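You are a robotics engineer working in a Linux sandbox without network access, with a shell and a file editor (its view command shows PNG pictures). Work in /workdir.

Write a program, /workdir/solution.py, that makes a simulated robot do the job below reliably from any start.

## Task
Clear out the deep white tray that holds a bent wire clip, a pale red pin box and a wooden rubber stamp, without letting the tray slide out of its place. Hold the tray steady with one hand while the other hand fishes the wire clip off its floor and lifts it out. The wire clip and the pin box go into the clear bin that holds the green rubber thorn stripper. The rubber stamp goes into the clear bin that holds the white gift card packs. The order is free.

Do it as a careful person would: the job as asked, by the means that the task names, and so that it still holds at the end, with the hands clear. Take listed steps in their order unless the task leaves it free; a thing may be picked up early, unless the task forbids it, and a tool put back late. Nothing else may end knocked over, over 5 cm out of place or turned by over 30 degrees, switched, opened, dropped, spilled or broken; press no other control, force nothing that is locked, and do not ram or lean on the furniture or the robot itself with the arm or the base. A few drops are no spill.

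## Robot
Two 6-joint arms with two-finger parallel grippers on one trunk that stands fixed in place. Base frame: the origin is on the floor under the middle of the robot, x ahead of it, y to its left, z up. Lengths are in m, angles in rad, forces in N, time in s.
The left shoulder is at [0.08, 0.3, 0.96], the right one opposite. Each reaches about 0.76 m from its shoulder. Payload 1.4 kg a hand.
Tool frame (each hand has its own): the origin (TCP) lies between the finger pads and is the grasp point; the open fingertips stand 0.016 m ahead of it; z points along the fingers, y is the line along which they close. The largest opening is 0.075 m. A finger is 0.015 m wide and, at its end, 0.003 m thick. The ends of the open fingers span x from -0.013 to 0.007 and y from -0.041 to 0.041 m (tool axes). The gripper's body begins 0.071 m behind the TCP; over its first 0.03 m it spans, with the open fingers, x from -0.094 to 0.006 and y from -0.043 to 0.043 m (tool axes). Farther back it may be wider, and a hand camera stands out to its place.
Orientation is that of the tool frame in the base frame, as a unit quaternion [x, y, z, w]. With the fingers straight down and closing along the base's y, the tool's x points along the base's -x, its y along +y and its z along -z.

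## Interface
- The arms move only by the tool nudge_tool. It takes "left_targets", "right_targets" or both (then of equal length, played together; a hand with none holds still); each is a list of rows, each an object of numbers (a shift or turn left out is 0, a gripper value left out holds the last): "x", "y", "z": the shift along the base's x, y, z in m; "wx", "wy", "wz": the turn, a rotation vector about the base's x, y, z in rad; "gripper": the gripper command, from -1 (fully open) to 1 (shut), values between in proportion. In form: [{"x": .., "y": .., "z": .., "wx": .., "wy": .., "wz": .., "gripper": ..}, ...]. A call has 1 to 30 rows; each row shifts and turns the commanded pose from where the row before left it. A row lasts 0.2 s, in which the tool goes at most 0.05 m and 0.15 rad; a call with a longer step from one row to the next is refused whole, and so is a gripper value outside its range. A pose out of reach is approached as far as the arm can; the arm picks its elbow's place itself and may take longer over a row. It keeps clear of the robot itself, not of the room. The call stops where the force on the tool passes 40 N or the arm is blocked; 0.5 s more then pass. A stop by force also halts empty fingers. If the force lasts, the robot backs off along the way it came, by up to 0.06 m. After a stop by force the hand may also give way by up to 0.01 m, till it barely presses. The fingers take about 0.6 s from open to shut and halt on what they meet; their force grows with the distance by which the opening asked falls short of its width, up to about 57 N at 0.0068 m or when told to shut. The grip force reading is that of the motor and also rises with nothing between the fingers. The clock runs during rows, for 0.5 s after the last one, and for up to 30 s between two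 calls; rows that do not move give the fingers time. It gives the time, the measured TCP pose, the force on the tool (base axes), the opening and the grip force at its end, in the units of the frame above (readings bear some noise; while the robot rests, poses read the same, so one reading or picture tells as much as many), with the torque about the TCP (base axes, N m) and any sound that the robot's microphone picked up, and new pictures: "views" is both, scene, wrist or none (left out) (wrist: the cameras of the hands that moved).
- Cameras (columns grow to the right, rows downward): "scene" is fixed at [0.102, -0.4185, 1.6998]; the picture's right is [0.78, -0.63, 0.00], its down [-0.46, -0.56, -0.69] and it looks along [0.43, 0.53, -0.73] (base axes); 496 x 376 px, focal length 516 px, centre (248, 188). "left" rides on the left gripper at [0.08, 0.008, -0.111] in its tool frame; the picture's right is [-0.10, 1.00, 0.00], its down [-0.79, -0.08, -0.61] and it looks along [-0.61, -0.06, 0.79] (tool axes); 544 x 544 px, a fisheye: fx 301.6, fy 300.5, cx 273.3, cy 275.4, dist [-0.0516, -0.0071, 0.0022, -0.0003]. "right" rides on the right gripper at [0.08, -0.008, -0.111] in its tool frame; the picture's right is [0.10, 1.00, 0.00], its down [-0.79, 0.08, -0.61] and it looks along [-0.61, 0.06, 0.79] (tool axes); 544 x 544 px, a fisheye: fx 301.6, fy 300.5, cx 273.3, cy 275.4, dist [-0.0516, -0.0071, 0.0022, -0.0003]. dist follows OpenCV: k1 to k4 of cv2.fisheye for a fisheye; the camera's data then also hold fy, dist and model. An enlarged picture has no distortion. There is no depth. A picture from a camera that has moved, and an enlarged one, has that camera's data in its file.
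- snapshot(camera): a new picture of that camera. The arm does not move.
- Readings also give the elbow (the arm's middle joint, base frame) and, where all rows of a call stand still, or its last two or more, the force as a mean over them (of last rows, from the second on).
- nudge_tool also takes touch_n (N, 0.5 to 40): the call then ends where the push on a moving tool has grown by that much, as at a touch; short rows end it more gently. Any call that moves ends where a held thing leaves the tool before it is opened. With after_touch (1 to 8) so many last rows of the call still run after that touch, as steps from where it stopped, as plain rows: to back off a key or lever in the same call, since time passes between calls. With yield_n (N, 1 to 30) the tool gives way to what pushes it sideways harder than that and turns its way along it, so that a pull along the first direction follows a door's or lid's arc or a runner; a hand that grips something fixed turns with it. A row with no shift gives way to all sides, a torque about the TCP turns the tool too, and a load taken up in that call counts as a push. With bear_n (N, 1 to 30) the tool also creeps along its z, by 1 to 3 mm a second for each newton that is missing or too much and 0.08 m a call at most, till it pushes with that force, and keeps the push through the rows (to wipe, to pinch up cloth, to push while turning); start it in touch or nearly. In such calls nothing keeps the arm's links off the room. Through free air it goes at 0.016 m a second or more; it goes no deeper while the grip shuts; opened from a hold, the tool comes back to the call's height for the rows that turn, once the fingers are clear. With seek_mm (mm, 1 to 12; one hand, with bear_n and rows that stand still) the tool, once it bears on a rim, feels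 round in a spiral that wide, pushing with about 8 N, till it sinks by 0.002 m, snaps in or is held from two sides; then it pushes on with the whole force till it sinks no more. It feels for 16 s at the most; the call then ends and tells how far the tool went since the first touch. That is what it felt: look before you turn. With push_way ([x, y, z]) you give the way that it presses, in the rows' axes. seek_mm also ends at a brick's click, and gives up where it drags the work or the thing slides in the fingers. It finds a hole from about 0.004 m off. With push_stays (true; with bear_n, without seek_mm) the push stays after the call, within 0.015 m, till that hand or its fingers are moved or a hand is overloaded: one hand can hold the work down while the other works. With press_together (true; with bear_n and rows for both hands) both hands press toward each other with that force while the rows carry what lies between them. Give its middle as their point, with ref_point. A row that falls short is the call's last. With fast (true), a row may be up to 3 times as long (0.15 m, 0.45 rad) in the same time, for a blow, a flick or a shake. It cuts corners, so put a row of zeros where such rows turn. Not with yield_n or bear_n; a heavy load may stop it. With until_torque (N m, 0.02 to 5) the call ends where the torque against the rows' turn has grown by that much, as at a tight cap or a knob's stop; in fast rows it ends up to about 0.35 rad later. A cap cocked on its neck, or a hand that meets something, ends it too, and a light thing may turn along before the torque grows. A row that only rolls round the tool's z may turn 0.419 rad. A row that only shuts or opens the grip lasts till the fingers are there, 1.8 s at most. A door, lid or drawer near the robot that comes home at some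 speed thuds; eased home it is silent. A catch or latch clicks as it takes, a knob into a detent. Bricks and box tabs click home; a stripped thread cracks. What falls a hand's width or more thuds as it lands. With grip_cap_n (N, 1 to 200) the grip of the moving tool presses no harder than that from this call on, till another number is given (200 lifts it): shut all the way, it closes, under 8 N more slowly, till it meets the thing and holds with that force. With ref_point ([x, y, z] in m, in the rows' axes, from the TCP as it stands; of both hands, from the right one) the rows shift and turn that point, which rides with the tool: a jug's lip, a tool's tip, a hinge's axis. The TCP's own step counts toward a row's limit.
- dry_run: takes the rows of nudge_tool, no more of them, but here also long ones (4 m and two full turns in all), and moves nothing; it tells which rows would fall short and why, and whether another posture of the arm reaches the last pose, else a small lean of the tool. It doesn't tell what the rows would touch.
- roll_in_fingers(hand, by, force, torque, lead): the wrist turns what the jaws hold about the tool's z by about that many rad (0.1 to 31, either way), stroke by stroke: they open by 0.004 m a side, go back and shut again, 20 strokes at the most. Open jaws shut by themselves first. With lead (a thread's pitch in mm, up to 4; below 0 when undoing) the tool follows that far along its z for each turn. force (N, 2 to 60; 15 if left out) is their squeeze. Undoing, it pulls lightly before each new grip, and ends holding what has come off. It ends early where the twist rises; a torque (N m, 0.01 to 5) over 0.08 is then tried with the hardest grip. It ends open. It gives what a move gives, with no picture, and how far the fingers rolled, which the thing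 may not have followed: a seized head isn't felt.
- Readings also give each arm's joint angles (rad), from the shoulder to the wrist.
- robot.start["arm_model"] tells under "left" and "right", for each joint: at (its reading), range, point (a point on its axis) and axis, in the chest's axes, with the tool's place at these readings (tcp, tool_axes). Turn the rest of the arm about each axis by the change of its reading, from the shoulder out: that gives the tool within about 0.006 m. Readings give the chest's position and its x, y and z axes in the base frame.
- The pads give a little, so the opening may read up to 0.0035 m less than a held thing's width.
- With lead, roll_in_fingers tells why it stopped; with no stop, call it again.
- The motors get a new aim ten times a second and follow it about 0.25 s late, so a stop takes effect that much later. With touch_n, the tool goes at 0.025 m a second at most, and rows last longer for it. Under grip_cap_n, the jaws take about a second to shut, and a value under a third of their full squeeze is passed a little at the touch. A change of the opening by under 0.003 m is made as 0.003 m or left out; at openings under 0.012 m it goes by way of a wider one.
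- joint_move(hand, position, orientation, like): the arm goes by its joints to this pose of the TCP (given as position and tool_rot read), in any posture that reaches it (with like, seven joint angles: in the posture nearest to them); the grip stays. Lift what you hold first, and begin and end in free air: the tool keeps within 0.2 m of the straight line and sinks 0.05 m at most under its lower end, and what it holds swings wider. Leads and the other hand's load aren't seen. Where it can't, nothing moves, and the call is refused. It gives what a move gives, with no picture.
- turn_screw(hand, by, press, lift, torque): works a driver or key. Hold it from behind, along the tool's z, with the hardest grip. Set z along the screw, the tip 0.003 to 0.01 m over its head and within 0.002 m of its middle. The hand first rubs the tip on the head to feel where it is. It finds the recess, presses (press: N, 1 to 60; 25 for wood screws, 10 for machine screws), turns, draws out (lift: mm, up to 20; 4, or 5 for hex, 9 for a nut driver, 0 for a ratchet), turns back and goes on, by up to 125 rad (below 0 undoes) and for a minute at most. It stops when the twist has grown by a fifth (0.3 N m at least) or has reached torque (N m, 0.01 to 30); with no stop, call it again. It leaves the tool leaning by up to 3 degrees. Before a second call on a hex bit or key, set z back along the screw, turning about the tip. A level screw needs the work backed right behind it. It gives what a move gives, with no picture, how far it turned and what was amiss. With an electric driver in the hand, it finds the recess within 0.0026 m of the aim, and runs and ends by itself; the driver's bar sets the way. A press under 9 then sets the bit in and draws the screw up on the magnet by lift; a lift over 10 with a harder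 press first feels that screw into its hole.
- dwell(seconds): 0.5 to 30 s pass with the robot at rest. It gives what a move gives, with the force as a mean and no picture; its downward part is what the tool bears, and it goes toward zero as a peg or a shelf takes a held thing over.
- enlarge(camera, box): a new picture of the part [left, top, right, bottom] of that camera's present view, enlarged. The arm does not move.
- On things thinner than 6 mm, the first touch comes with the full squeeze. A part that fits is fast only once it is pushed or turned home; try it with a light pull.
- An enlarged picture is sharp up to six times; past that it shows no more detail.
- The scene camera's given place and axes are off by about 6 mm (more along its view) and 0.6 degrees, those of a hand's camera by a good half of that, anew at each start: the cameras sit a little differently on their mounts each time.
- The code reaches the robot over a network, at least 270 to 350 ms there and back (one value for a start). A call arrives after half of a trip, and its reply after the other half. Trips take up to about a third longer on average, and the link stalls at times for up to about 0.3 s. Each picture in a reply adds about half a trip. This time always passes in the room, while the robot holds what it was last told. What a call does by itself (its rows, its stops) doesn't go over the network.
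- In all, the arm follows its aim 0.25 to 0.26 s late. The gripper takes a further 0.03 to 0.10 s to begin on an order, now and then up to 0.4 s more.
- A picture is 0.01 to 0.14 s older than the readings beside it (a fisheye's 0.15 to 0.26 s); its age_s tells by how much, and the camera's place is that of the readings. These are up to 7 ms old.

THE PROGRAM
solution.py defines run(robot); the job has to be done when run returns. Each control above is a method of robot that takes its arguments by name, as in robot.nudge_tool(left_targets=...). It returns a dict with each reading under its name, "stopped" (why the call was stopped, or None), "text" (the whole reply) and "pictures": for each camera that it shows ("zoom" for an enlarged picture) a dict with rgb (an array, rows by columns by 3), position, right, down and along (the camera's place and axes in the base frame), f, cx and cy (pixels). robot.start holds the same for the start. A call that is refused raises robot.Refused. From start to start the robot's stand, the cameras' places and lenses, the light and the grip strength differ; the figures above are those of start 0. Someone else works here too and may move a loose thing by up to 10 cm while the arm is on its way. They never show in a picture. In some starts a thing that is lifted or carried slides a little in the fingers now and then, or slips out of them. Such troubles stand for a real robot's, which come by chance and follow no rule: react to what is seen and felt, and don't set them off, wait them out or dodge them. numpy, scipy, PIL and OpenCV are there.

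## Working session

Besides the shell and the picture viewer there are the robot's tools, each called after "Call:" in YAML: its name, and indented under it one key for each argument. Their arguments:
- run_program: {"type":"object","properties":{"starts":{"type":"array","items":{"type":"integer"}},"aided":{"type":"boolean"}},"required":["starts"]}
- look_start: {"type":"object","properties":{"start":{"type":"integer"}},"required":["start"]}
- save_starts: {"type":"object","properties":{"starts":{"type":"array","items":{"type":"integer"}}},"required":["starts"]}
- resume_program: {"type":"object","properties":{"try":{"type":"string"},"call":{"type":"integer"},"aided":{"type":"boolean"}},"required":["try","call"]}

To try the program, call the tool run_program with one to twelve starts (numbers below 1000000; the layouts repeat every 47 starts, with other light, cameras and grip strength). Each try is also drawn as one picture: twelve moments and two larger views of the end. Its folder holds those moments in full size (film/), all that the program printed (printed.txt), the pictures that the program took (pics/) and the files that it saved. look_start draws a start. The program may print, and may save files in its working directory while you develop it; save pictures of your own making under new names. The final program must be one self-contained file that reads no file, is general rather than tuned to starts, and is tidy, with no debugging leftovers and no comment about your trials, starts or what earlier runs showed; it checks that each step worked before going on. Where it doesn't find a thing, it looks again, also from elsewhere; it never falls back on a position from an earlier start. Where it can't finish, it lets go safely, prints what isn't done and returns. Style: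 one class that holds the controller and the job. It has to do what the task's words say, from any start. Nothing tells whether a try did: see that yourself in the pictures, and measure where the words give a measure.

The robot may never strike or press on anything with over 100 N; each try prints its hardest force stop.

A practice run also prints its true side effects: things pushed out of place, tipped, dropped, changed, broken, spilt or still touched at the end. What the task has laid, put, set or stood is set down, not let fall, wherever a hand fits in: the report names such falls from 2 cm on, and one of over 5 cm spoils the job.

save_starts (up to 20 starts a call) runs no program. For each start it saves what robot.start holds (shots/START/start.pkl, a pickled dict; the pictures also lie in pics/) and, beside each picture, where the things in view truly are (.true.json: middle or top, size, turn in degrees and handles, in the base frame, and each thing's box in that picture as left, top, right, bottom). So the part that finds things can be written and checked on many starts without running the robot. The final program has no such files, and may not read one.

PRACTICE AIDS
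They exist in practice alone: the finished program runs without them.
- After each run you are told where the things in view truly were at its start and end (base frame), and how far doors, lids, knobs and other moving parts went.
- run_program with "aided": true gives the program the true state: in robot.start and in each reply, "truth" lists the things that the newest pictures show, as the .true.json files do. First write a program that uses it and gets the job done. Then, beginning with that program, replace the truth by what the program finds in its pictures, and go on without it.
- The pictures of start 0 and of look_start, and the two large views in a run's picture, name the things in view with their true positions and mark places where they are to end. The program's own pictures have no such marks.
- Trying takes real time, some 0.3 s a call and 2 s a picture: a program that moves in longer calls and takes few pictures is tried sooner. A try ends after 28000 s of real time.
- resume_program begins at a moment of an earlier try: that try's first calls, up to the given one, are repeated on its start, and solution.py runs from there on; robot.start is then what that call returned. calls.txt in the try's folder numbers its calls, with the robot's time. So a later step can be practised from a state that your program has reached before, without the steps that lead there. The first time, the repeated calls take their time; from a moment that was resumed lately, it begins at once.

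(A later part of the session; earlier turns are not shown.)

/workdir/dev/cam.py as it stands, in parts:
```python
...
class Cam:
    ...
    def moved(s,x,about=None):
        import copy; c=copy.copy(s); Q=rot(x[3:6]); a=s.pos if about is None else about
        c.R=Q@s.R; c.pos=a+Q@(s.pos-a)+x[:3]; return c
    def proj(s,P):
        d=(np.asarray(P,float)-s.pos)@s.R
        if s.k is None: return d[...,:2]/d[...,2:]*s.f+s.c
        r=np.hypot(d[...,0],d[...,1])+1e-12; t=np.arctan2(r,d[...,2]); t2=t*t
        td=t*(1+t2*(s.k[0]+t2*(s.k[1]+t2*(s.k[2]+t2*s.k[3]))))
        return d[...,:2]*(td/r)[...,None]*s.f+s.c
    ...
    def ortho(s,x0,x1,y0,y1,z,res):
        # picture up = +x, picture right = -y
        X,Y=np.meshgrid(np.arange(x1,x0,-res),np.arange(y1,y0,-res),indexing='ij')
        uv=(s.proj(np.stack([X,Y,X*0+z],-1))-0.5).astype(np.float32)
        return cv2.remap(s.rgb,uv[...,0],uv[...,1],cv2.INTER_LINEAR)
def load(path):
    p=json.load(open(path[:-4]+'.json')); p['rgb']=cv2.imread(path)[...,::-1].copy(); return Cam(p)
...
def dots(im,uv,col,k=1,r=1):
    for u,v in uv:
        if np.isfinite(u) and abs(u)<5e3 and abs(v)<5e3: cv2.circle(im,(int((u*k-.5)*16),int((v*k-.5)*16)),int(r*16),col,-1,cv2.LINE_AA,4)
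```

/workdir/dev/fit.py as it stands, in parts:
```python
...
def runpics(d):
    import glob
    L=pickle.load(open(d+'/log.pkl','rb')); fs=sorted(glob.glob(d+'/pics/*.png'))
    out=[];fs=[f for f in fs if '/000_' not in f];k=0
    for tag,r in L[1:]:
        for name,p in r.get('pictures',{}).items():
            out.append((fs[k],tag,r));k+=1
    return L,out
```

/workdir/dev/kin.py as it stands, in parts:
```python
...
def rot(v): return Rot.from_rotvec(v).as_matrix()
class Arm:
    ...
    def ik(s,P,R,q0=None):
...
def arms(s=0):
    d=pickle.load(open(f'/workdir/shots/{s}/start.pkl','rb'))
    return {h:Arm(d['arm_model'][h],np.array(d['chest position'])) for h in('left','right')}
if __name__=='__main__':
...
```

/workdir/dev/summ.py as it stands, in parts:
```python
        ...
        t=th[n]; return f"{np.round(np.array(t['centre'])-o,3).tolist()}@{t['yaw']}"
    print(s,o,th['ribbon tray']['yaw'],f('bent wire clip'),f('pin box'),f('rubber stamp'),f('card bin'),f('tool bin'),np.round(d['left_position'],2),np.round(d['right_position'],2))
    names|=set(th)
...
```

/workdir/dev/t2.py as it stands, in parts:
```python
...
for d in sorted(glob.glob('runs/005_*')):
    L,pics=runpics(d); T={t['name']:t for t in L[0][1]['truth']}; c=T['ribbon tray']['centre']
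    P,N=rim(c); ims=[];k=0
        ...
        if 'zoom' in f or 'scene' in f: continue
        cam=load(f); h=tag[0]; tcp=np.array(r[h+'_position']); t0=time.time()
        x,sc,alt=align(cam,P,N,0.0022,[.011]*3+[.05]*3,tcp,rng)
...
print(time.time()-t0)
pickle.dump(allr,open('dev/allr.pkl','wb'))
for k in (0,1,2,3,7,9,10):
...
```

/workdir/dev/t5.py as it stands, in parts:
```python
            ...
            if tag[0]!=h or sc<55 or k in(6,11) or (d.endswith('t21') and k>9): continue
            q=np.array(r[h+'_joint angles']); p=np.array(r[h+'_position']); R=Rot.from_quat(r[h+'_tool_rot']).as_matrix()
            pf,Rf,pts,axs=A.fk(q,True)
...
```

View /workdir/view/m.png

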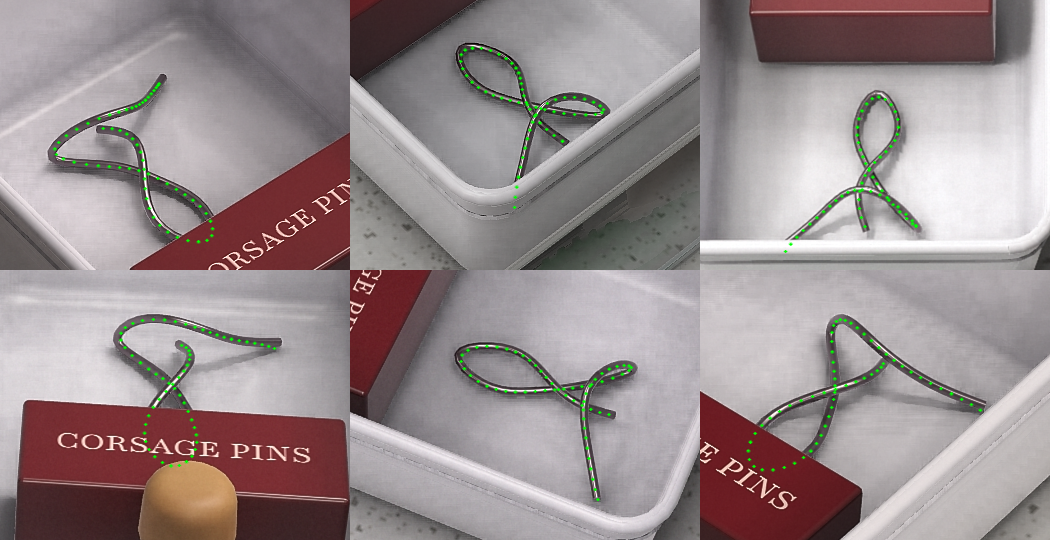

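```bash
cd /workdir; cat > dev/t10.py <<'E'
from fit import *
Z=pickle.load(open('dev/Z.pkl','rb'))
a=[];b=[]
for d,cams in Z[:12]:
    a.append(cams[2].ortho(0.02-0.12,0.02+0.12,0.215-0.1,0.215+0.1,0.067,0.00075))
    b.append(cams[3].ortho(0.02-0.12,0.02+0.12,-0.205-0.1,-0.205+0.1,0.067,0.00075))
cv2.imwrite('view/m.png',np.vstack([np.hstack(a[:6]),np.hstack(a[6:]),np.hstack(b[:6]),np.hstack(b[6:])])[...,::-1])
E
python3 dev/t10.py
```

```text
(no output)
```

View /workdir/view/m.png

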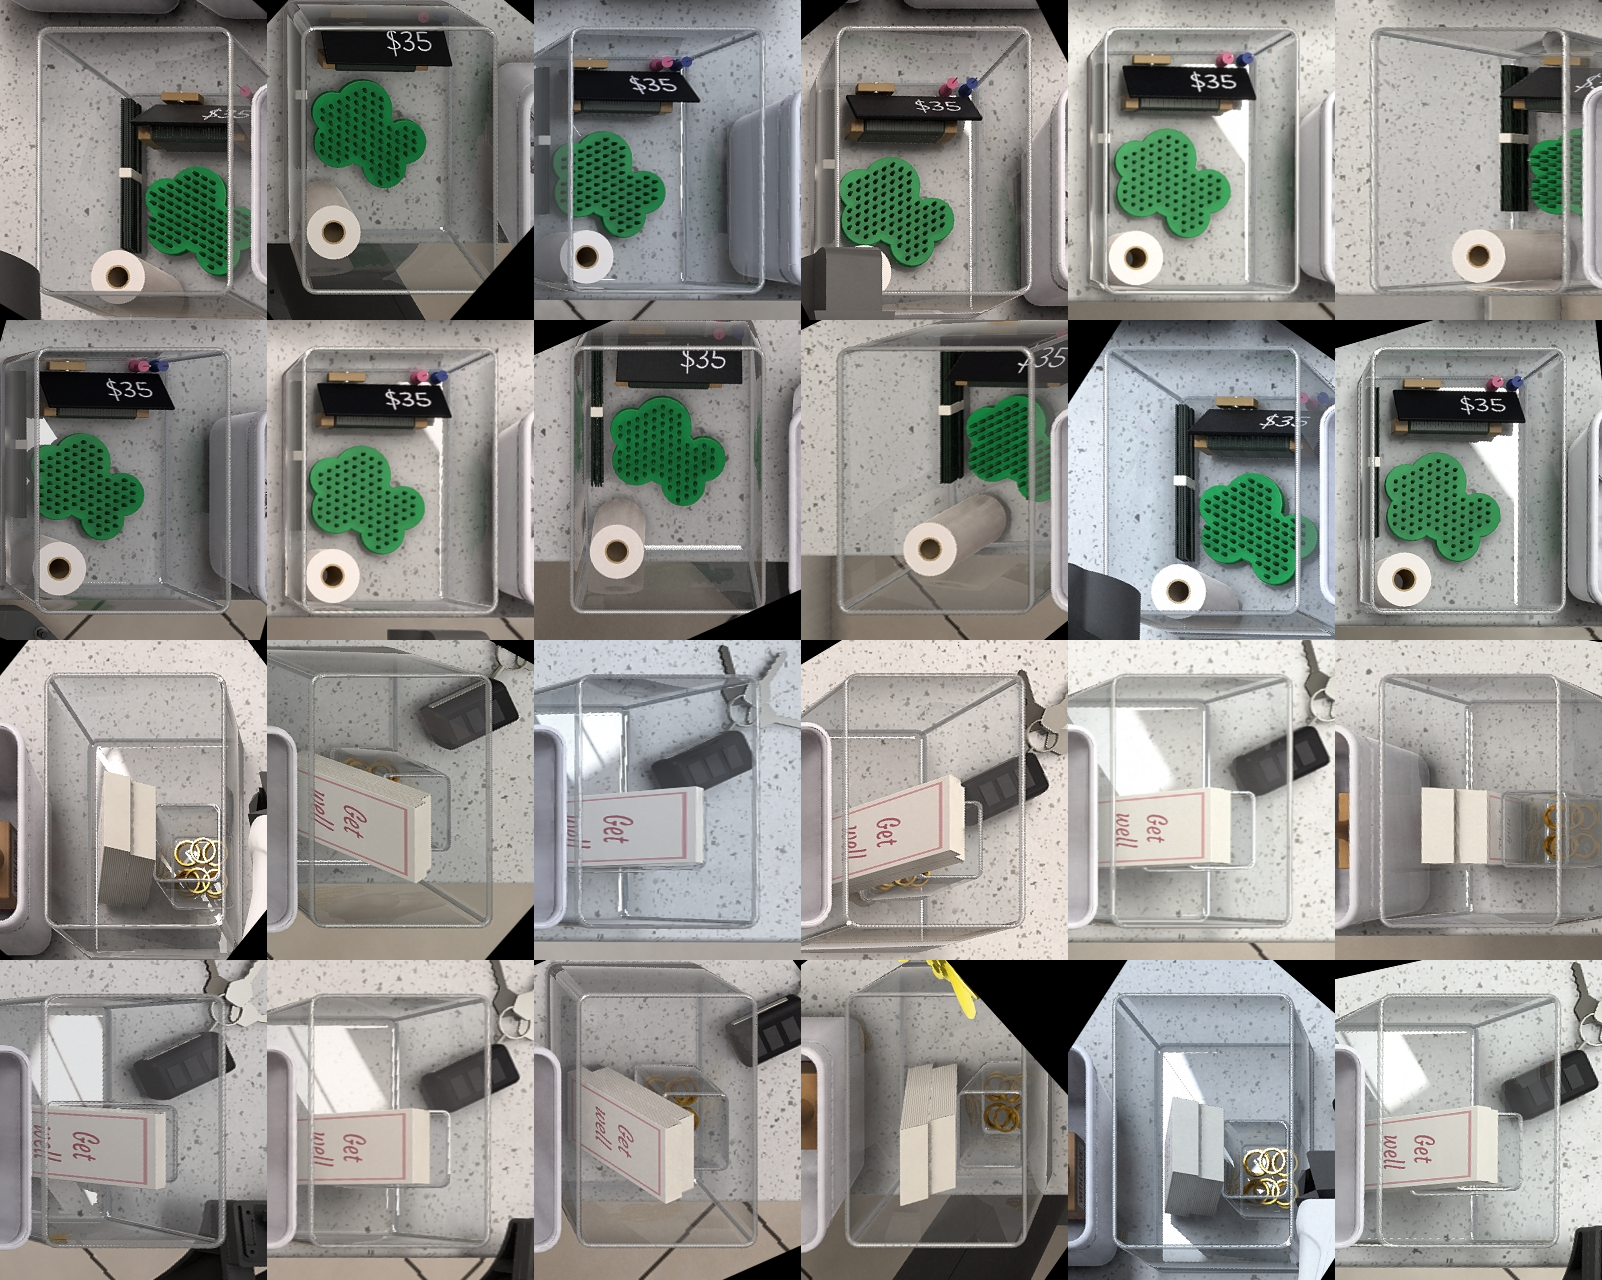

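```bash
cd /workdir; cat > dev/t11.py <<'E'
from fit import *
import glob
rows=[]
for d in [sorted(glob.glob('runs/005_*'))[i] for i in(0,2,6,9)]:
    L,pics=runpics(d); row=[]
    w=[p for p in pics if 'zoom' not in p[0] and 'scene' not in p[0]]
    for f in(pics[2][0],pics[3][0],w[0][0],w[7][0]):
        im=cv2.imread(f)[:376,-496:,::-1].astype(np.float32); s=cv2.GaussianBlur(im,(0,0),1.5)+8
        l=np.log(s); a=l[...,0]-l[...,1]; b=(l[...,0]+l[...,1])/2-l[...,2]; m=(s.min(2)>110)&(s.max(2)<250)
        H,ea,eb=np.histogram2d(a[m],b[m],bins=np.arange(-.2,.2,.005)); i,j=np.unravel_index(ndi.gaussian_filter(H,1.5).argmax(),H.shape)
        a-=ea[i]+.0025;b-=eb[j]+.0025
        o=np.clip(np.stack([128+(b/3+a/2)*1500,128+(b/3-a/2)*1500,128-b*1000],-1),0,255).astype(np.uint8)
        row.append(cv2.resize(o,None,fx=.75,fy=.75,interpolation=cv2.INTER_AREA))
    rows.append(np.hstack(row))
cv2.imwrite('view/m.png',np.vstack(rows)[...,::-1])
E
python3 dev/t11.py
```

```text
(no output)
```

View /workdir/view/m.png

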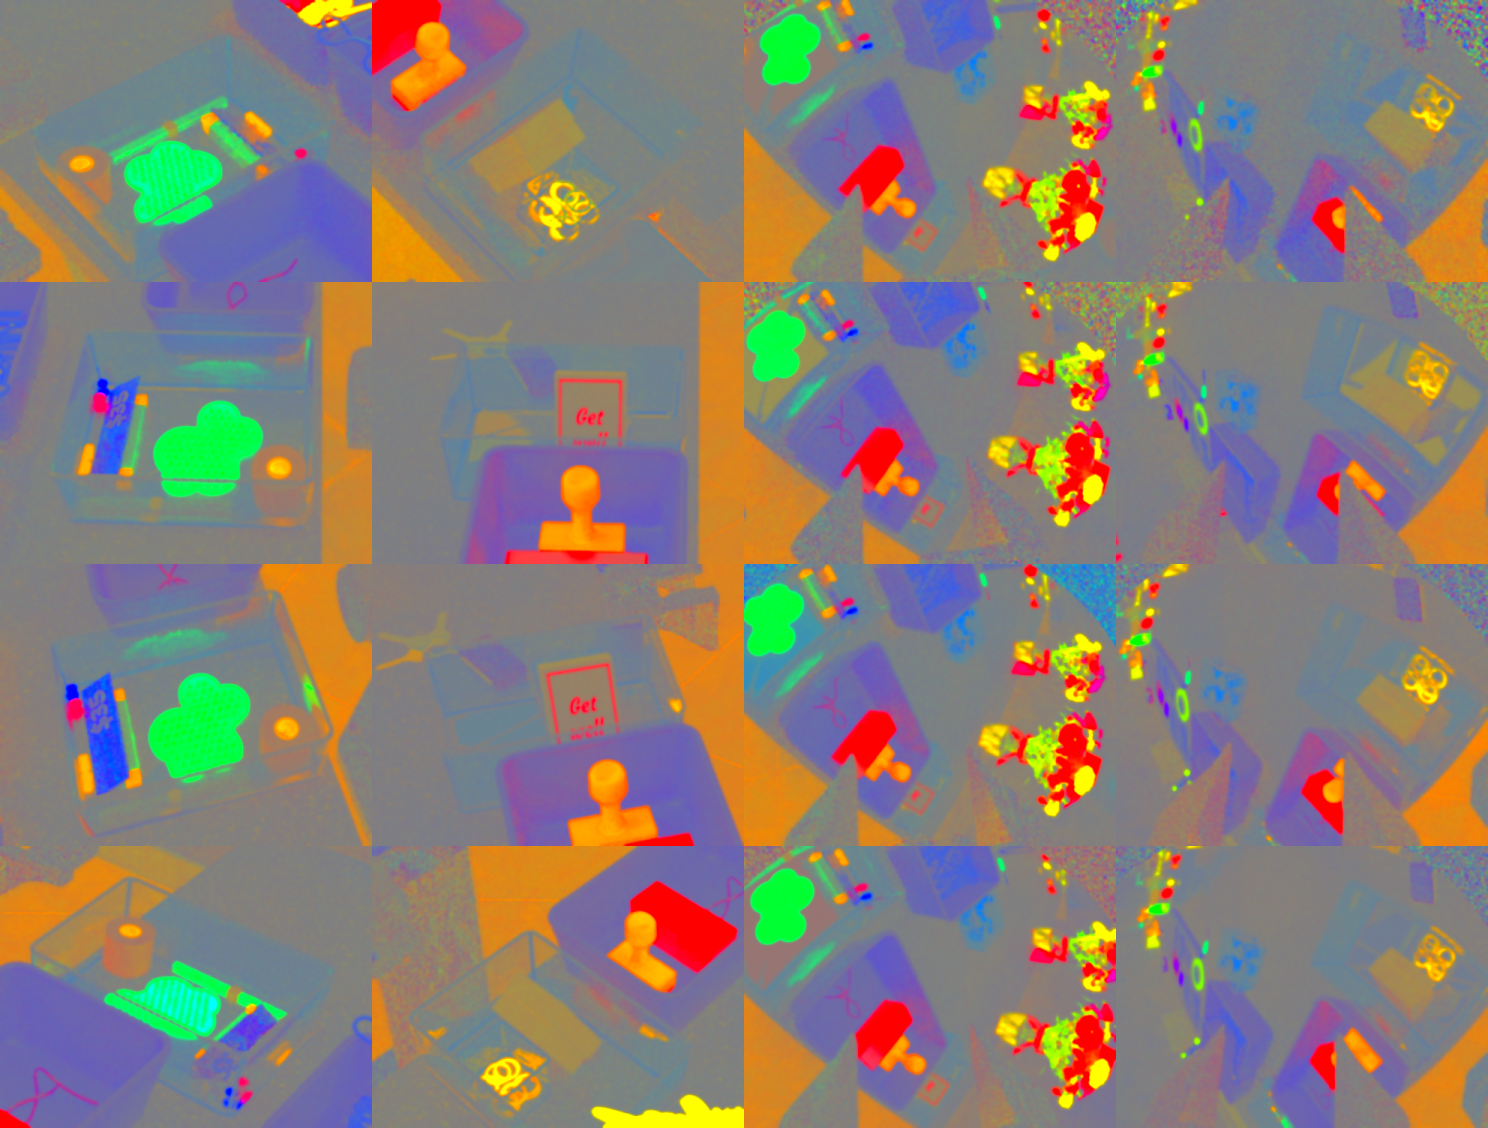

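```bash
cd /workdir; cat > dev/t12.py <<'E'
from fit import *
import glob
from kin import Arm
np.set_printoptions(linewidth=200,suppress=True)
D=[]
for j,d in enumerate(sorted(glob.glob('runs/005_*'))):
    L=pickle.load(open(d+'/log.pkl','rb')); st=L[0][1]
    for h in('left','right'):
        A=Arm(st['arm_model'][h],np.array(st['chest position'])); q=np.array(st[h+'_joint angles']); prev=(np.array(st[h+'_position']),Rot.from_quat(st[h+'_tool_rot']).as_matrix()); rows=[]
        for tag,r in L[1:]:
            if tag[0]!=h: continue
            qc,e=A.ik(tag[1],tag[2],q); w=Rot.from_matrix(prev[1]@tag[2].T).as_rotvec()
            qb,e2=A.ik(tag[1]+0.25*(prev[0]-tag[1]),rot(0.25*w)@tag[2],qc)
            q=np.array(r[h+'_joint angles']); prev=(tag[1],tag[2])
            if e<1e-3: rows.append((np.degrees(qc-qb)[A.idx],np.degrees(qc-q)[A.idx]))
        dq=np.array([a for a,b in rows]);lag=np.array([b for a,b in rows]); out=[]
        for k in range(6):
            m=np.abs(dq[:,k])>0.7; X=np.c_[np.sign(dq[m,k]),np.ones(m.sum())]; c=np.linalg.lstsq(X,lag[m,k],rcond=None)[0]; out.append((c[0],c[1],np.std(lag[m,k]-X@c)))
        D.append(out)
        if j==0 and h=='left': print(np.round(np.c_[dq,lag],2))
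D=np.array(D); print('band',D[...,0].mean(0).round(2),D[...,0].std(0).round(2)); print('bias',D[...,1].mean(0).round(2),D[...,1].std(0).round(2)); print('res',D[...,2].mean(0).round(2))
Z=pickle.load(open('dev/Z.pkl','rb'))
def plane(c,o,a,b,ra,rb,res):
    Bv,Av=np.meshgrid(np.arange(rb[1],rb[0],-res),np.arange(ra[0],ra[1],res),indexing='ij')
    uv=(c.proj(np.array(o)+Av[...,None]*a+Bv[...,None]*b)-0.5).astype(np.float32); im=cv2.remap(c.rgb,uv[...,0],uv[...,1],cv2.INTER_CUBIC)
    for t in np.arange(-0.12,0.121,0.01):
        for s in np.arange(-0.12,0.121,0.01): dots(im,[((t-ra[0])/res,(rb[1]-s)/res)],(0,0,255) if abs(t)>1e-4 and abs(s)>1e-4 else (255,0,0),r=1.2)
    return im
ims=[]
for d,v in(('runs/005_start21',8),('runs/005_start19',8),('runs/005_start26',9)):
    L,pics=runpics(d); w=[p for p in pics if 'zoom' not in p[0] and 'scene' not in p[0]]; allr=pickle.load(open('dev/allr.pkl','rb'))
    j=sorted(glob.glob('runs/005_*')).index(d); c={t['name']:t for t in L[0][1]['truth']}['ribbon tray']['centre']
    cam=load(w[v][0]).moved(allr[v][j][1],np.array(w[v][2]['right_position']))
    ims.append(plane(cam,[0.54,c[1]-0.075,0.9],np.array([0,1,0]),np.array([0,0,1]),(-.04,.04),(-0.01,.1),0.00025))
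for i in(2,4): ims.append(plane(Z[i][1][0],[0,-0.075,0],np.array([1,0,0]),np.array([0,0,1]),(-.04,.04),(-0.01,.1),0.00025))
a=np.hstack(ims)
b=np.hstack([plane(Z[i][1][0],[0,0,0.0],np.array([0,1,0]),np.array([1,0,0]),(-.14,.14),(-0.1,.1),0.000525)[:380,:533] for i in(8,0,9)])
cv2.imwrite('view/m.png',np.vstack([a[:,:1599],b[:,:1599]])[...,::-1])
E
python3 dev/t12.py
```

```text
[[  0.07  -2.42  -6.27   3.75   0.08   0.06   0.14  -0.46  -0.65   0.34   0.11   0.14]
 [ -1.05   4.33  -1.93  -7.17  -9.   -27.84  -0.29   0.56  -0.57  -0.65  -0.6   -0.4 ]
 [ -1.13   2.9   -3.05   2.07  -0.92  22.59  -0.09   0.87  -1.12   0.61   0.18   0.52]
 [ -0.46   3.53  -2.48   0.45  -0.29  -0.35  -0.17   1.03  -1.79   0.84  -0.38  -0.07]
 [ -0.05   0.78   0.56  -0.85  -0.03  -0.04  -0.04   0.83  -0.41  -0.     0.12   0.04]
 [ -1.51   1.23  -4.67   4.99  -6.78  -8.45   0.04   0.44   0.25  -0.01   0.11  -0.07]
 [  5.     3.64  -5.57   5.21  13.22  14.     0.14   1.04  -1.43   0.93   0.36   0.43]
 [ -7.53   3.26  -6.72   6.46  -4.76  -5.87  -0.11   1.35  -0.71   0.64  -0.55  -0.35]
 [ -3.82  -7.89   4.97   4.07  -1.86  -3.34   0.02   0.34   0.08   0.09  -0.03  -0.01]]
band [0.17 0.39 0.36 0.32 0.33 0.37] [0.07 0.17 0.3  0.2  0.1  0.09]
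bias [-0.08  0.12  0.    0.05  0.02 -0.02] [0.09 0.26 0.37 0.23 0.12 0.1 ]
res [0.11 0.3  0.56 0.44 0.13 0.14]
```

View /workdir/view/m.png

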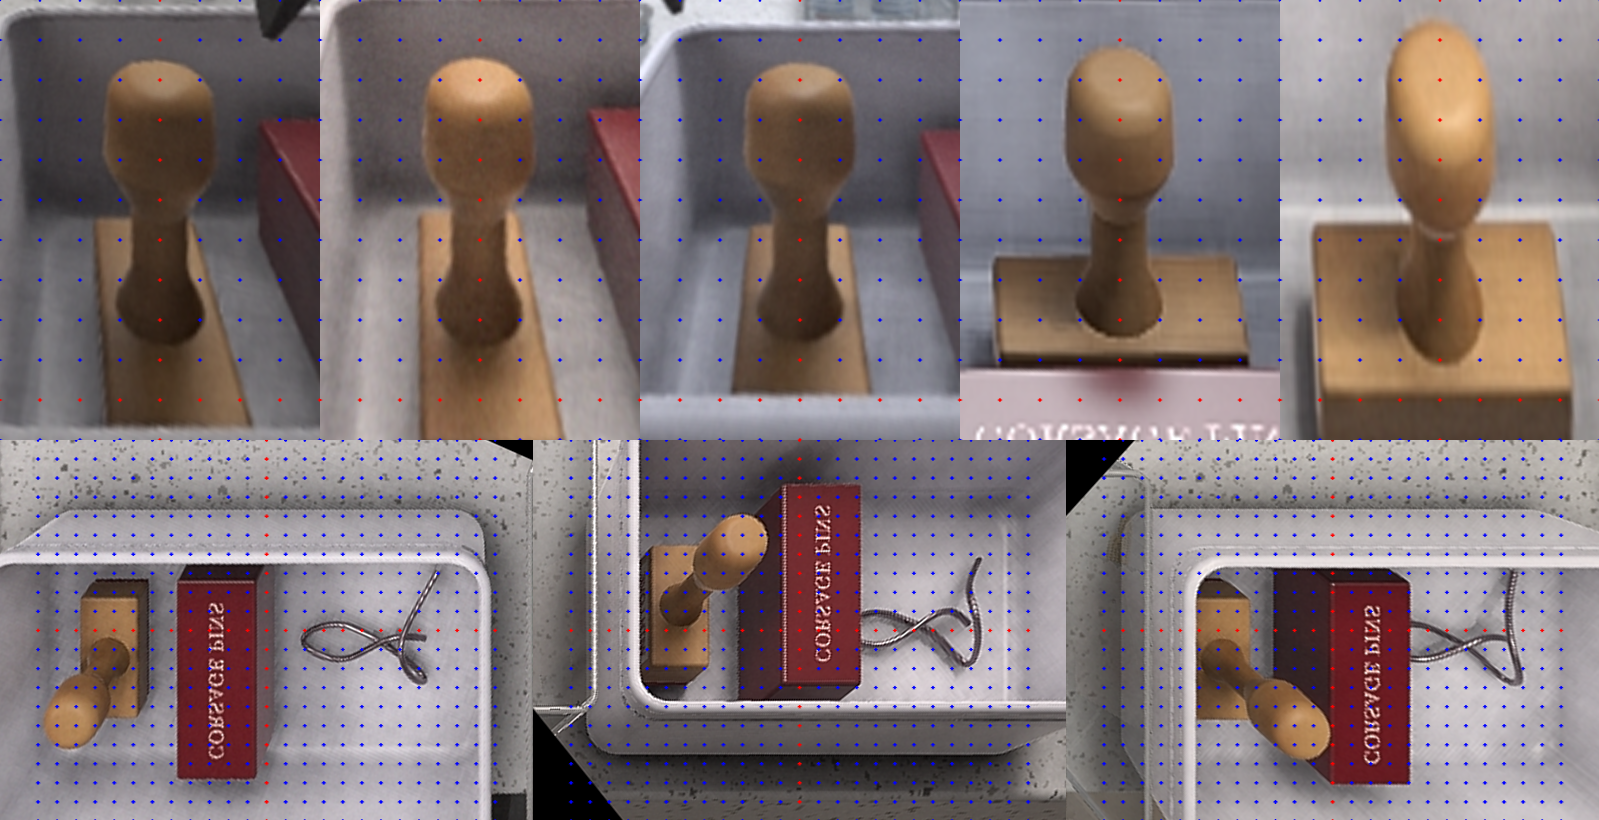

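```bash
cd /workdir; ls; ls dev; cat dev/base.py; cat dev/kin.py; cat dev/cam.py; cat dev/fit.py
```

```text
dev
pics
runs
shots
solution.py
start0
view
Z.pkl
allr.pkl
base.py
cam.py
clip.pkl
fit.py
kin.py
mont.py
mount.pkl
off.pkl
summ.py
t1.py
t10.py
t11.py
t12.py
t2.py
t3.py
t4.py
t5.py
t6.py
t7.py
t8.py
t9.py
import numpy as np, pickle
from scipy.spatial.transform import Rotation as Rot
def rot(v): return Rot.from_rotvec(v).as_matrix()
def tool(head,tilt,roll=0):
    return rot([0,0,np.radians(head)])@rot([0,-np.radians(tilt),0])@np.diag([-1.,1,-1])@rot([0,0,np.radians(roll)])
class B:
    def __init__(s,robot):
        s.r=robot;s.log=[('start',robot.start)];s.last=robot.start
        s.cmd={h:s.pose(h) for h in('left','right')}
        t=robot.start.get('truth',[]); t=t['things'] if isinstance(t,dict) else t
        s.T={x['name']:x for x in t}
    def pose(s,h): return np.array(s.last[h+'_position']),Rot.from_quat(s.last[h+'_tool_rot']).as_matrix()
    def keep(s,tag,r):
        s.log.append((tag,r))
        if 'left_position' in r: s.last=r
        return r
    def go(s,h,P,R=None,views='none',grip=None,still=1,step=0.04,**kw):
        p0,R0=s.cmd[h]; R=R0 if R is None else R
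        d=np.array(P)-p0; w=Rot.from_matrix(R@R0.T).as_rotvec()
        n=int(max(1,np.ceil(np.linalg.norm(d)/step),np.ceil(np.linalg.norm(w)/0.13)))
        rows=[dict(x=d[0]/n,y=d[1]/n,z=d[2]/n,wx=w[0]/n,wy=w[1]/n,wz=w[2]/n) for i in range(n)]+[{'x':0.} for i in range(still)]
        if grip is not None:
            for r in rows:r['gripper']=grip
        r=s.keep((h,np.array(P),R),s.r.nudge_tool(**{h+'_targets':rows},views=views,**kw))
        s.cmd[h]=(np.array(P,float),R)
        p,Rm=s.pose(h)
        ex=[l for l in r['text'].split('\n') if not l.startswith(('left_','right_','chest','time_s')) and 'allow a turn' not in l]
        print(len(s.log)-1,h,'t',r['time_s'],np.round(P,3),'err mm',np.round((p-P)*1e3,1),'deg',np.round(np.degrees(Rot.from_matrix(Rm@R.T).as_rotvec()),1),'F',r[h+'_ft_force'],'w',r[h+'_grip_width'],r[h+'_grasp_force'],r['stopped'],ex)
        return r
    def zoom(s,P,hw):
        p=s.r.start['pictures']['scene'];d=np.array(P)-p['position'];z=d@p['along']
        u,v=p['cx']+p['f']*d@p['right']/z, p['cy']+p['f']*d@p['down']/z
        h=max(hw*p['f']/z,42)
        u=np.clip(u,h,496-h);v=np.clip(v,h*.758,376-h*.758)
        return s.keep('zoom',s.r.enlarge(camera='scene',box=[int(u-h),int(v-h*0.758),int(u+h),int(v+h*0.758)]))
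    def save(s): pickle.dump(s.log,open('log.pkl','wb'))
import numpy as np, pickle
from scipy.spatial.transform import Rotation as Rot
from scipy.optimize import least_squares
def rot(v): return Rot.from_rotvec(v).as_matrix()
class Arm:
    def __init__(s,m,chest):
        s.at=np.array(m['at']);s.rng=np.array(m['range']);s.pt=np.array(m['point'])+chest;s.ax=np.array(m['axis'])
        s.tcp=np.array(m['tcp'])+chest; s.R0=Rot.from_matrix(np.array(m['tool_axes']).T).as_matrix()
        s.idx=[0,1,3,4,5,6]
    def fk(s,q,full=False):
        R=np.eye(3);t=np.zeros(3);pts=[];axs=[]
        for i in s.idx:
            a=s.ax[i]/np.linalg.norm(s.ax[i])
            pts.append(R@s.pt[i]+t);axs.append(R@a)
            Q=rot(a*(q[i]-s.at[i]))
            t=t+R@(s.pt[i]-Q@s.pt[i]);R=R@Q
        if full: return R@s.tcp+t,R@s.R0,np.array(pts),np.array(axs)
        return R@s.tcp+t,R@s.R0
    def ik(s,P,R,q0=None):
        q=(s.at if q0 is None else q0).copy()
        for it in range(60):
            p,r,pts,axs=s.fk(q,True)
            e=np.r_[P-p,0.2*Rot.from_matrix(R@r.T).as_rotvec()]
            if np.linalg.norm(e)<1e-4: break
            J=np.vstack([np.cross(axs,p-pts).T,0.2*axs.T])
            dq=np.linalg.solve(J.T@J+1e-4*np.eye(6),J.T@e)
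            dq*=min(1,0.4/np.abs(dq).max())
            q[s.idx]+=dq; q=np.clip(q,s.rng[:,0],s.rng[:,1])
        return q,np.linalg.norm(e)
def tool(head,tilt):
    return rot([0,0,np.radians(head)])@rot([0,-np.radians(tilt),0])@np.diag([-1.,1,-1])
def arms(s=0):
    d=pickle.load(open(f'/workdir/shots/{s}/start.pkl','rb'))
    return {h:Arm(d['arm_model'][h],np.array(d['chest position'])) for h in('left','right')}
if __name__=='__main__':
    A=arms()
    def mint(h,P,head):
        for t in range(0,90,2):
            q,e=A[h].ik(np.array(P),tool(head,t))
            if e<1e-3 and q[3]>0.35 and q[4]<1.48: return t
        return -1
    for name,h,x,dy,heads in [('clip','left',0.547,0.055,[20,0,-20,-40,-60,-90]),('box','left',0.54,-0.015,[20,0,-20,-40,-60]),('stamp','right',0.54,-0.075,[-20,0,20,40,60,90]),('toolbin','left',0.55,0.2,[20,0,-20,-40,-60]),('cardbin','right',0.61,-0.205,[-20,0,20,40,60,90]),('holdnear','right',0.465,-0.07,[0,45,90]),('holdend','right',0.52,-0.122,[0,45,90])]:
        for y0 in(-0.03,0.07):
            print(name,y0,heads,{z:[mint(h,[x,y0+dy,z],hd) for hd in heads] for z in(0.915,0.96,1.02,1.08)})
import numpy as np, cv2, json, pickle
from scipy.spatial.transform import Rotation as Rot
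def rot(v): return Rot.from_rotvec(v).as_matrix()
class Cam:
    def __init__(s,p):
        s.rgb=p.get('rgb'); s.pos=np.array(p['position'],float)
        u,_,vt=np.linalg.svd(np.array([p['right'],p['down'],p['along']],float).T); s.R=u@vt
        s.f=np.array([p['f'],p.get('fy',p['f'])]); s.c=np.array([p['cx'],p['cy']]); s.k=np.array(p['dist']) if p.get('model')=='fisheye' else None
    def moved(s,x,about=None):
        import copy; c=copy.copy(s); Q=rot(x[3:6]); a=s.pos if about is None else about
        c.R=Q@s.R; c.pos=a+Q@(s.pos-a)+x[:3]; return c
    def proj(s,P):
        d=(np.asarray(P,float)-s.pos)@s.R
        if s.k is None: return d[...,:2]/d[...,2:]*s.f+s.c
        r=np.hypot(d[...,0],d[...,1])+1e-12; t=np.arctan2(r,d[...,2]); t2=t*t
        td=t*(1+t2*(s.k[0]+t2*(s.k[1]+t2*(s.k[2]+t2*s.k[3]))))
        return d[...,:2]*(td/r)[...,None]*s.f+s.c
    def ray(s,uv):
        m=(np.asarray(uv,float)-s.c)/s.f
        if s.k is None: d=np.concatenate([m,np.ones_like(m[...,:1])],-1)
        else:
            td=np.hypot(m[...,0],m[...,1])+1e-12; t=td.copy()
            for i in range(8):
                t2=t*t; t=td/(1+t2*(s.k[0]+t2*(s.k[1]+t2*(s.k[2]+t2*s.k[3]))))
            d=np.concatenate([m*(np.sin(t)/td)[...,None],np.cos(t)[...,None]],-1)
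        d=d@s.R.T; return d/np.linalg.norm(d,axis=-1,keepdims=True)
    def on(s,uv,z):
        d=s.ray(uv); return s.pos+d*((z-s.pos[2])/d[...,2])[...,None]
    def ortho(s,x0,x1,y0,y1,z,res):
        # picture up = +x, picture right = -y
        X,Y=np.meshgrid(np.arange(x1,x0,-res),np.arange(y1,y0,-res),indexing='ij')
        uv=(s.proj(np.stack([X,Y,X*0+z],-1))-0.5).astype(np.float32)
        return cv2.remap(s.rgb,uv[...,0],uv[...,1],cv2.INTER_LINEAR)
def load(path):
    p=json.load(open(path[:-4]+'.json')); p['rgb']=cv2.imread(path)[...,::-1].copy(); return Cam(p)
def rrect(hx,hy,r,step=0.004):
    pts=[];nr=[]
    for k,(sx,sy) in enumerate([(1,1),(-1,1),(-1,-1),(1,-1)]):
        c=np.array([sx*(hx-r),sy*(hy-r)])
        n=max(2,int(r*1.57/step))
        for a in (k+np.arange(n)/n)*np.pi/2:
            d=np.array([np.cos(a),np.sin(a)]);pts.append(c+r*d);nr.append(d)
        a=(k+1)*np.pi/2;d=np.array([np.cos(a),np.sin(a)]);t=np.array([-d[1],d[0]])
        L=2*((hx if k%2==0 else hy)-r);n=int(L/step)
        for i in range(n): pts.append(c+r*d+t*L*i/n);nr.append(d)
    return np.array(pts),np.array(nr)
def dots(im,uv,col,k=1,r=1):
    for u,v in uv:
        if np.isfinite(u) and abs(u)<5e3 and abs(v)<5e3: cv2.circle(im,(int((u*k-.5)*16),int((v*k-.5)*16)),int(r*16),col,-1,cv2.LINE_AA,4)
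import sys; sys.path.insert(0,'/workdir/dev')
from cam import *
from scipy import ndimage as ndi
from scipy.optimize import minimize
def loggray(rgb): return np.log(rgb.astype(np.float32).mean(2)+12)
def samp(img,uv):
    uv=(uv-0.5).astype(np.float32)
    return cv2.remap(img,uv[...,0],uv[...,1],cv2.INTER_LINEAR,borderMode=cv2.BORDER_CONSTANT,borderValue=float('nan'))
def usable(cam):
    g=cam.rgb.mean(2)
    ok=np.ones(g.shape,bool)
    if cam.k is not None:
        v,u=np.mgrid[:g.shape[0],:g.shape[1]]
        ok&=np.hypot(u-cam.c[0],v-cam.c[1])<cam.f[0]*0.985
    return ok
def bead_table(cam,L,P,N,rad,span,wts=(1,0.6)):
    """response of a bright bead per sample and sideways offset"""
    T=np.cross(N,[0,0,1.])
    u=cam.proj(P); t=cam.proj(P+T*1e-3)-u; tl=np.linalg.norm(t,axis=1,keepdims=True); t/=tl
    view=P-cam.pos; side=np.cross(T,view); side/=np.linalg.norm(side,axis=1,keepdims=True)
    side*=np.sign((side*N).sum(1))[:,None]
    n=np.c_[-t[:,1],t[:,0]]; w=((cam.proj(P+side*rad)-u)*n).sum(1); n*=np.sign(w)[:,None]; w=np.abs(w)
    s=np.arange(-span,span+.01,0.5)
    def edge(off):
        base=u[:,None]+n[:,None]*(s[None]+off[:,None])[...,None]
        h=np.clip(w*0.35,1.0,2.5)[:,None,None]*n[:,None]
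        g=0
        for a in(-1.2,0,1.2):
            q=base+(t*np.clip(tl,1,3)*a)[:,None]
            g=g+samp(L,q+h)-samp(L,q-h)
        return np.nan_to_num(g/3)
    gi=edge(-w);go=-edge(w)
    f=lambda g: np.where(g>0,g/(np.abs(g)+0.10),0.5*g/(np.abs(g)+0.10))
    return u,n,s,wts[0]*f(gi)+wts[1]*f(go),tl[:,0]
def align(cam,P,N,rad,sig,about,rng,x0=None,coarse=True,prior=1.0,verbose=False):
    L=loggray(cam.rgb); L[~usable(cam)]=np.nan
    sig=np.array(sig,float); x0=np.zeros(6) if x0 is None else x0
    def linear(x,span):
        c=cam.moved(x,about)
        u,n,s,tab,tl=bead_table(c,L,P,N,rad,span)
        J=np.stack([((cam.moved(x+np.eye(6)[k]*1e-4,about).proj(P)-u)*n).sum(1)/1e-4 for k in range(6)],1)
        return s,tab,J
    def score(s,tab,J,x,X):
        k=np.clip(((X-x)@J.T-s[0])*2,0,len(s)-1.001); i=k.astype(int); fr=k-i; r=np.arange(len(P))
        return (tab[r,i]*(1-fr)+tab[r,i+1]*fr).sum(-1)*100/len(P)-prior*0.5*((X/sig)**2).sum(-1)
    def climb(s,tab,J,x,X,blurs,n):
        H=J.T@J/len(P)
        for b in blurs:
            tb=ndi.gaussian_filter1d(ndi.maximum_filter1d(tab,max(1,int(b*2))|1,axis=1),max(b,0.5),axis=1) if b>0.6 else tab
            C=np.linalg.cholesky(np.linalg.inv(H/(b*0.45)**2+np.diag(1/(0.5*sig)**2)))
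            for it in range(3):
                cand=X[:,None]+rng.normal(size=(len(X),n,6))@C.T*0.7**it; cand[:,0]=X
                sc=score(s,tb,J,x,cand); X=cand[np.arange(len(X)),sc.argmax(1)]
        return X,sc.max(1)
    x=x0; starts=x[None]
    if coarse:
        s,tab,J=linear(x,70)
        X=x+rng.normal(size=(6000,6))*sig*0.8
        tb=ndi.gaussian_filter1d(ndi.maximum_filter1d(tab,13,axis=1),6,axis=1)
        X=X[np.argsort(-score(s,tb,J,x,X))[:40]]
        X,sc=climb(s,tab,J,x,X,[8,5,3,2],24)
        starts=[]
        for i in np.argsort(-sc):
            if all(np.sqrt(np.mean((J@(X[i]-y))**2))>3 for y in starts): starts.append(X[i])
        starts=starts[:4]
    res=[]
    for x in starts:
        for span,blurs in((16,[5,3,2]),(8,[2,1,0.5,0.25])):
            s,tab,J=linear(x,span)
            X,sc=climb(s,tab,J,x,np.repeat(x[None],4,0),blurs,40); x=X[sc.argmax()]
        res.append((sc.max(),x))
    res.sort(key=lambda r:-r[0])
    return res[0][1],res[0][0],[round(r[0]) for r in res]
def rim(c,yaw=0,hx=0.0742,hy=0.1217,r=0.017,z=0.970,step=0.005):
    p,n=rrect(hx,hy,r,step); Q=rot([0,0,yaw])
    return np.c_[p,p[:,0]*0]@Q.T+[c[0],c[1],z],np.c_[n,n[:,0]*0]@Q.T
def runpics(d):
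    import glob
    L=pickle.load(open(d+'/log.pkl','rb')); fs=sorted(glob.glob(d+'/pics/*.png'))
    out=[];fs=[f for f in fs if '/000_' not in f];k=0
    for tag,r in L[1:]:
        for name,p in r.get('pictures',{}).items():
            out.append((fs[k],tag,r));k+=1
    return L,out
```

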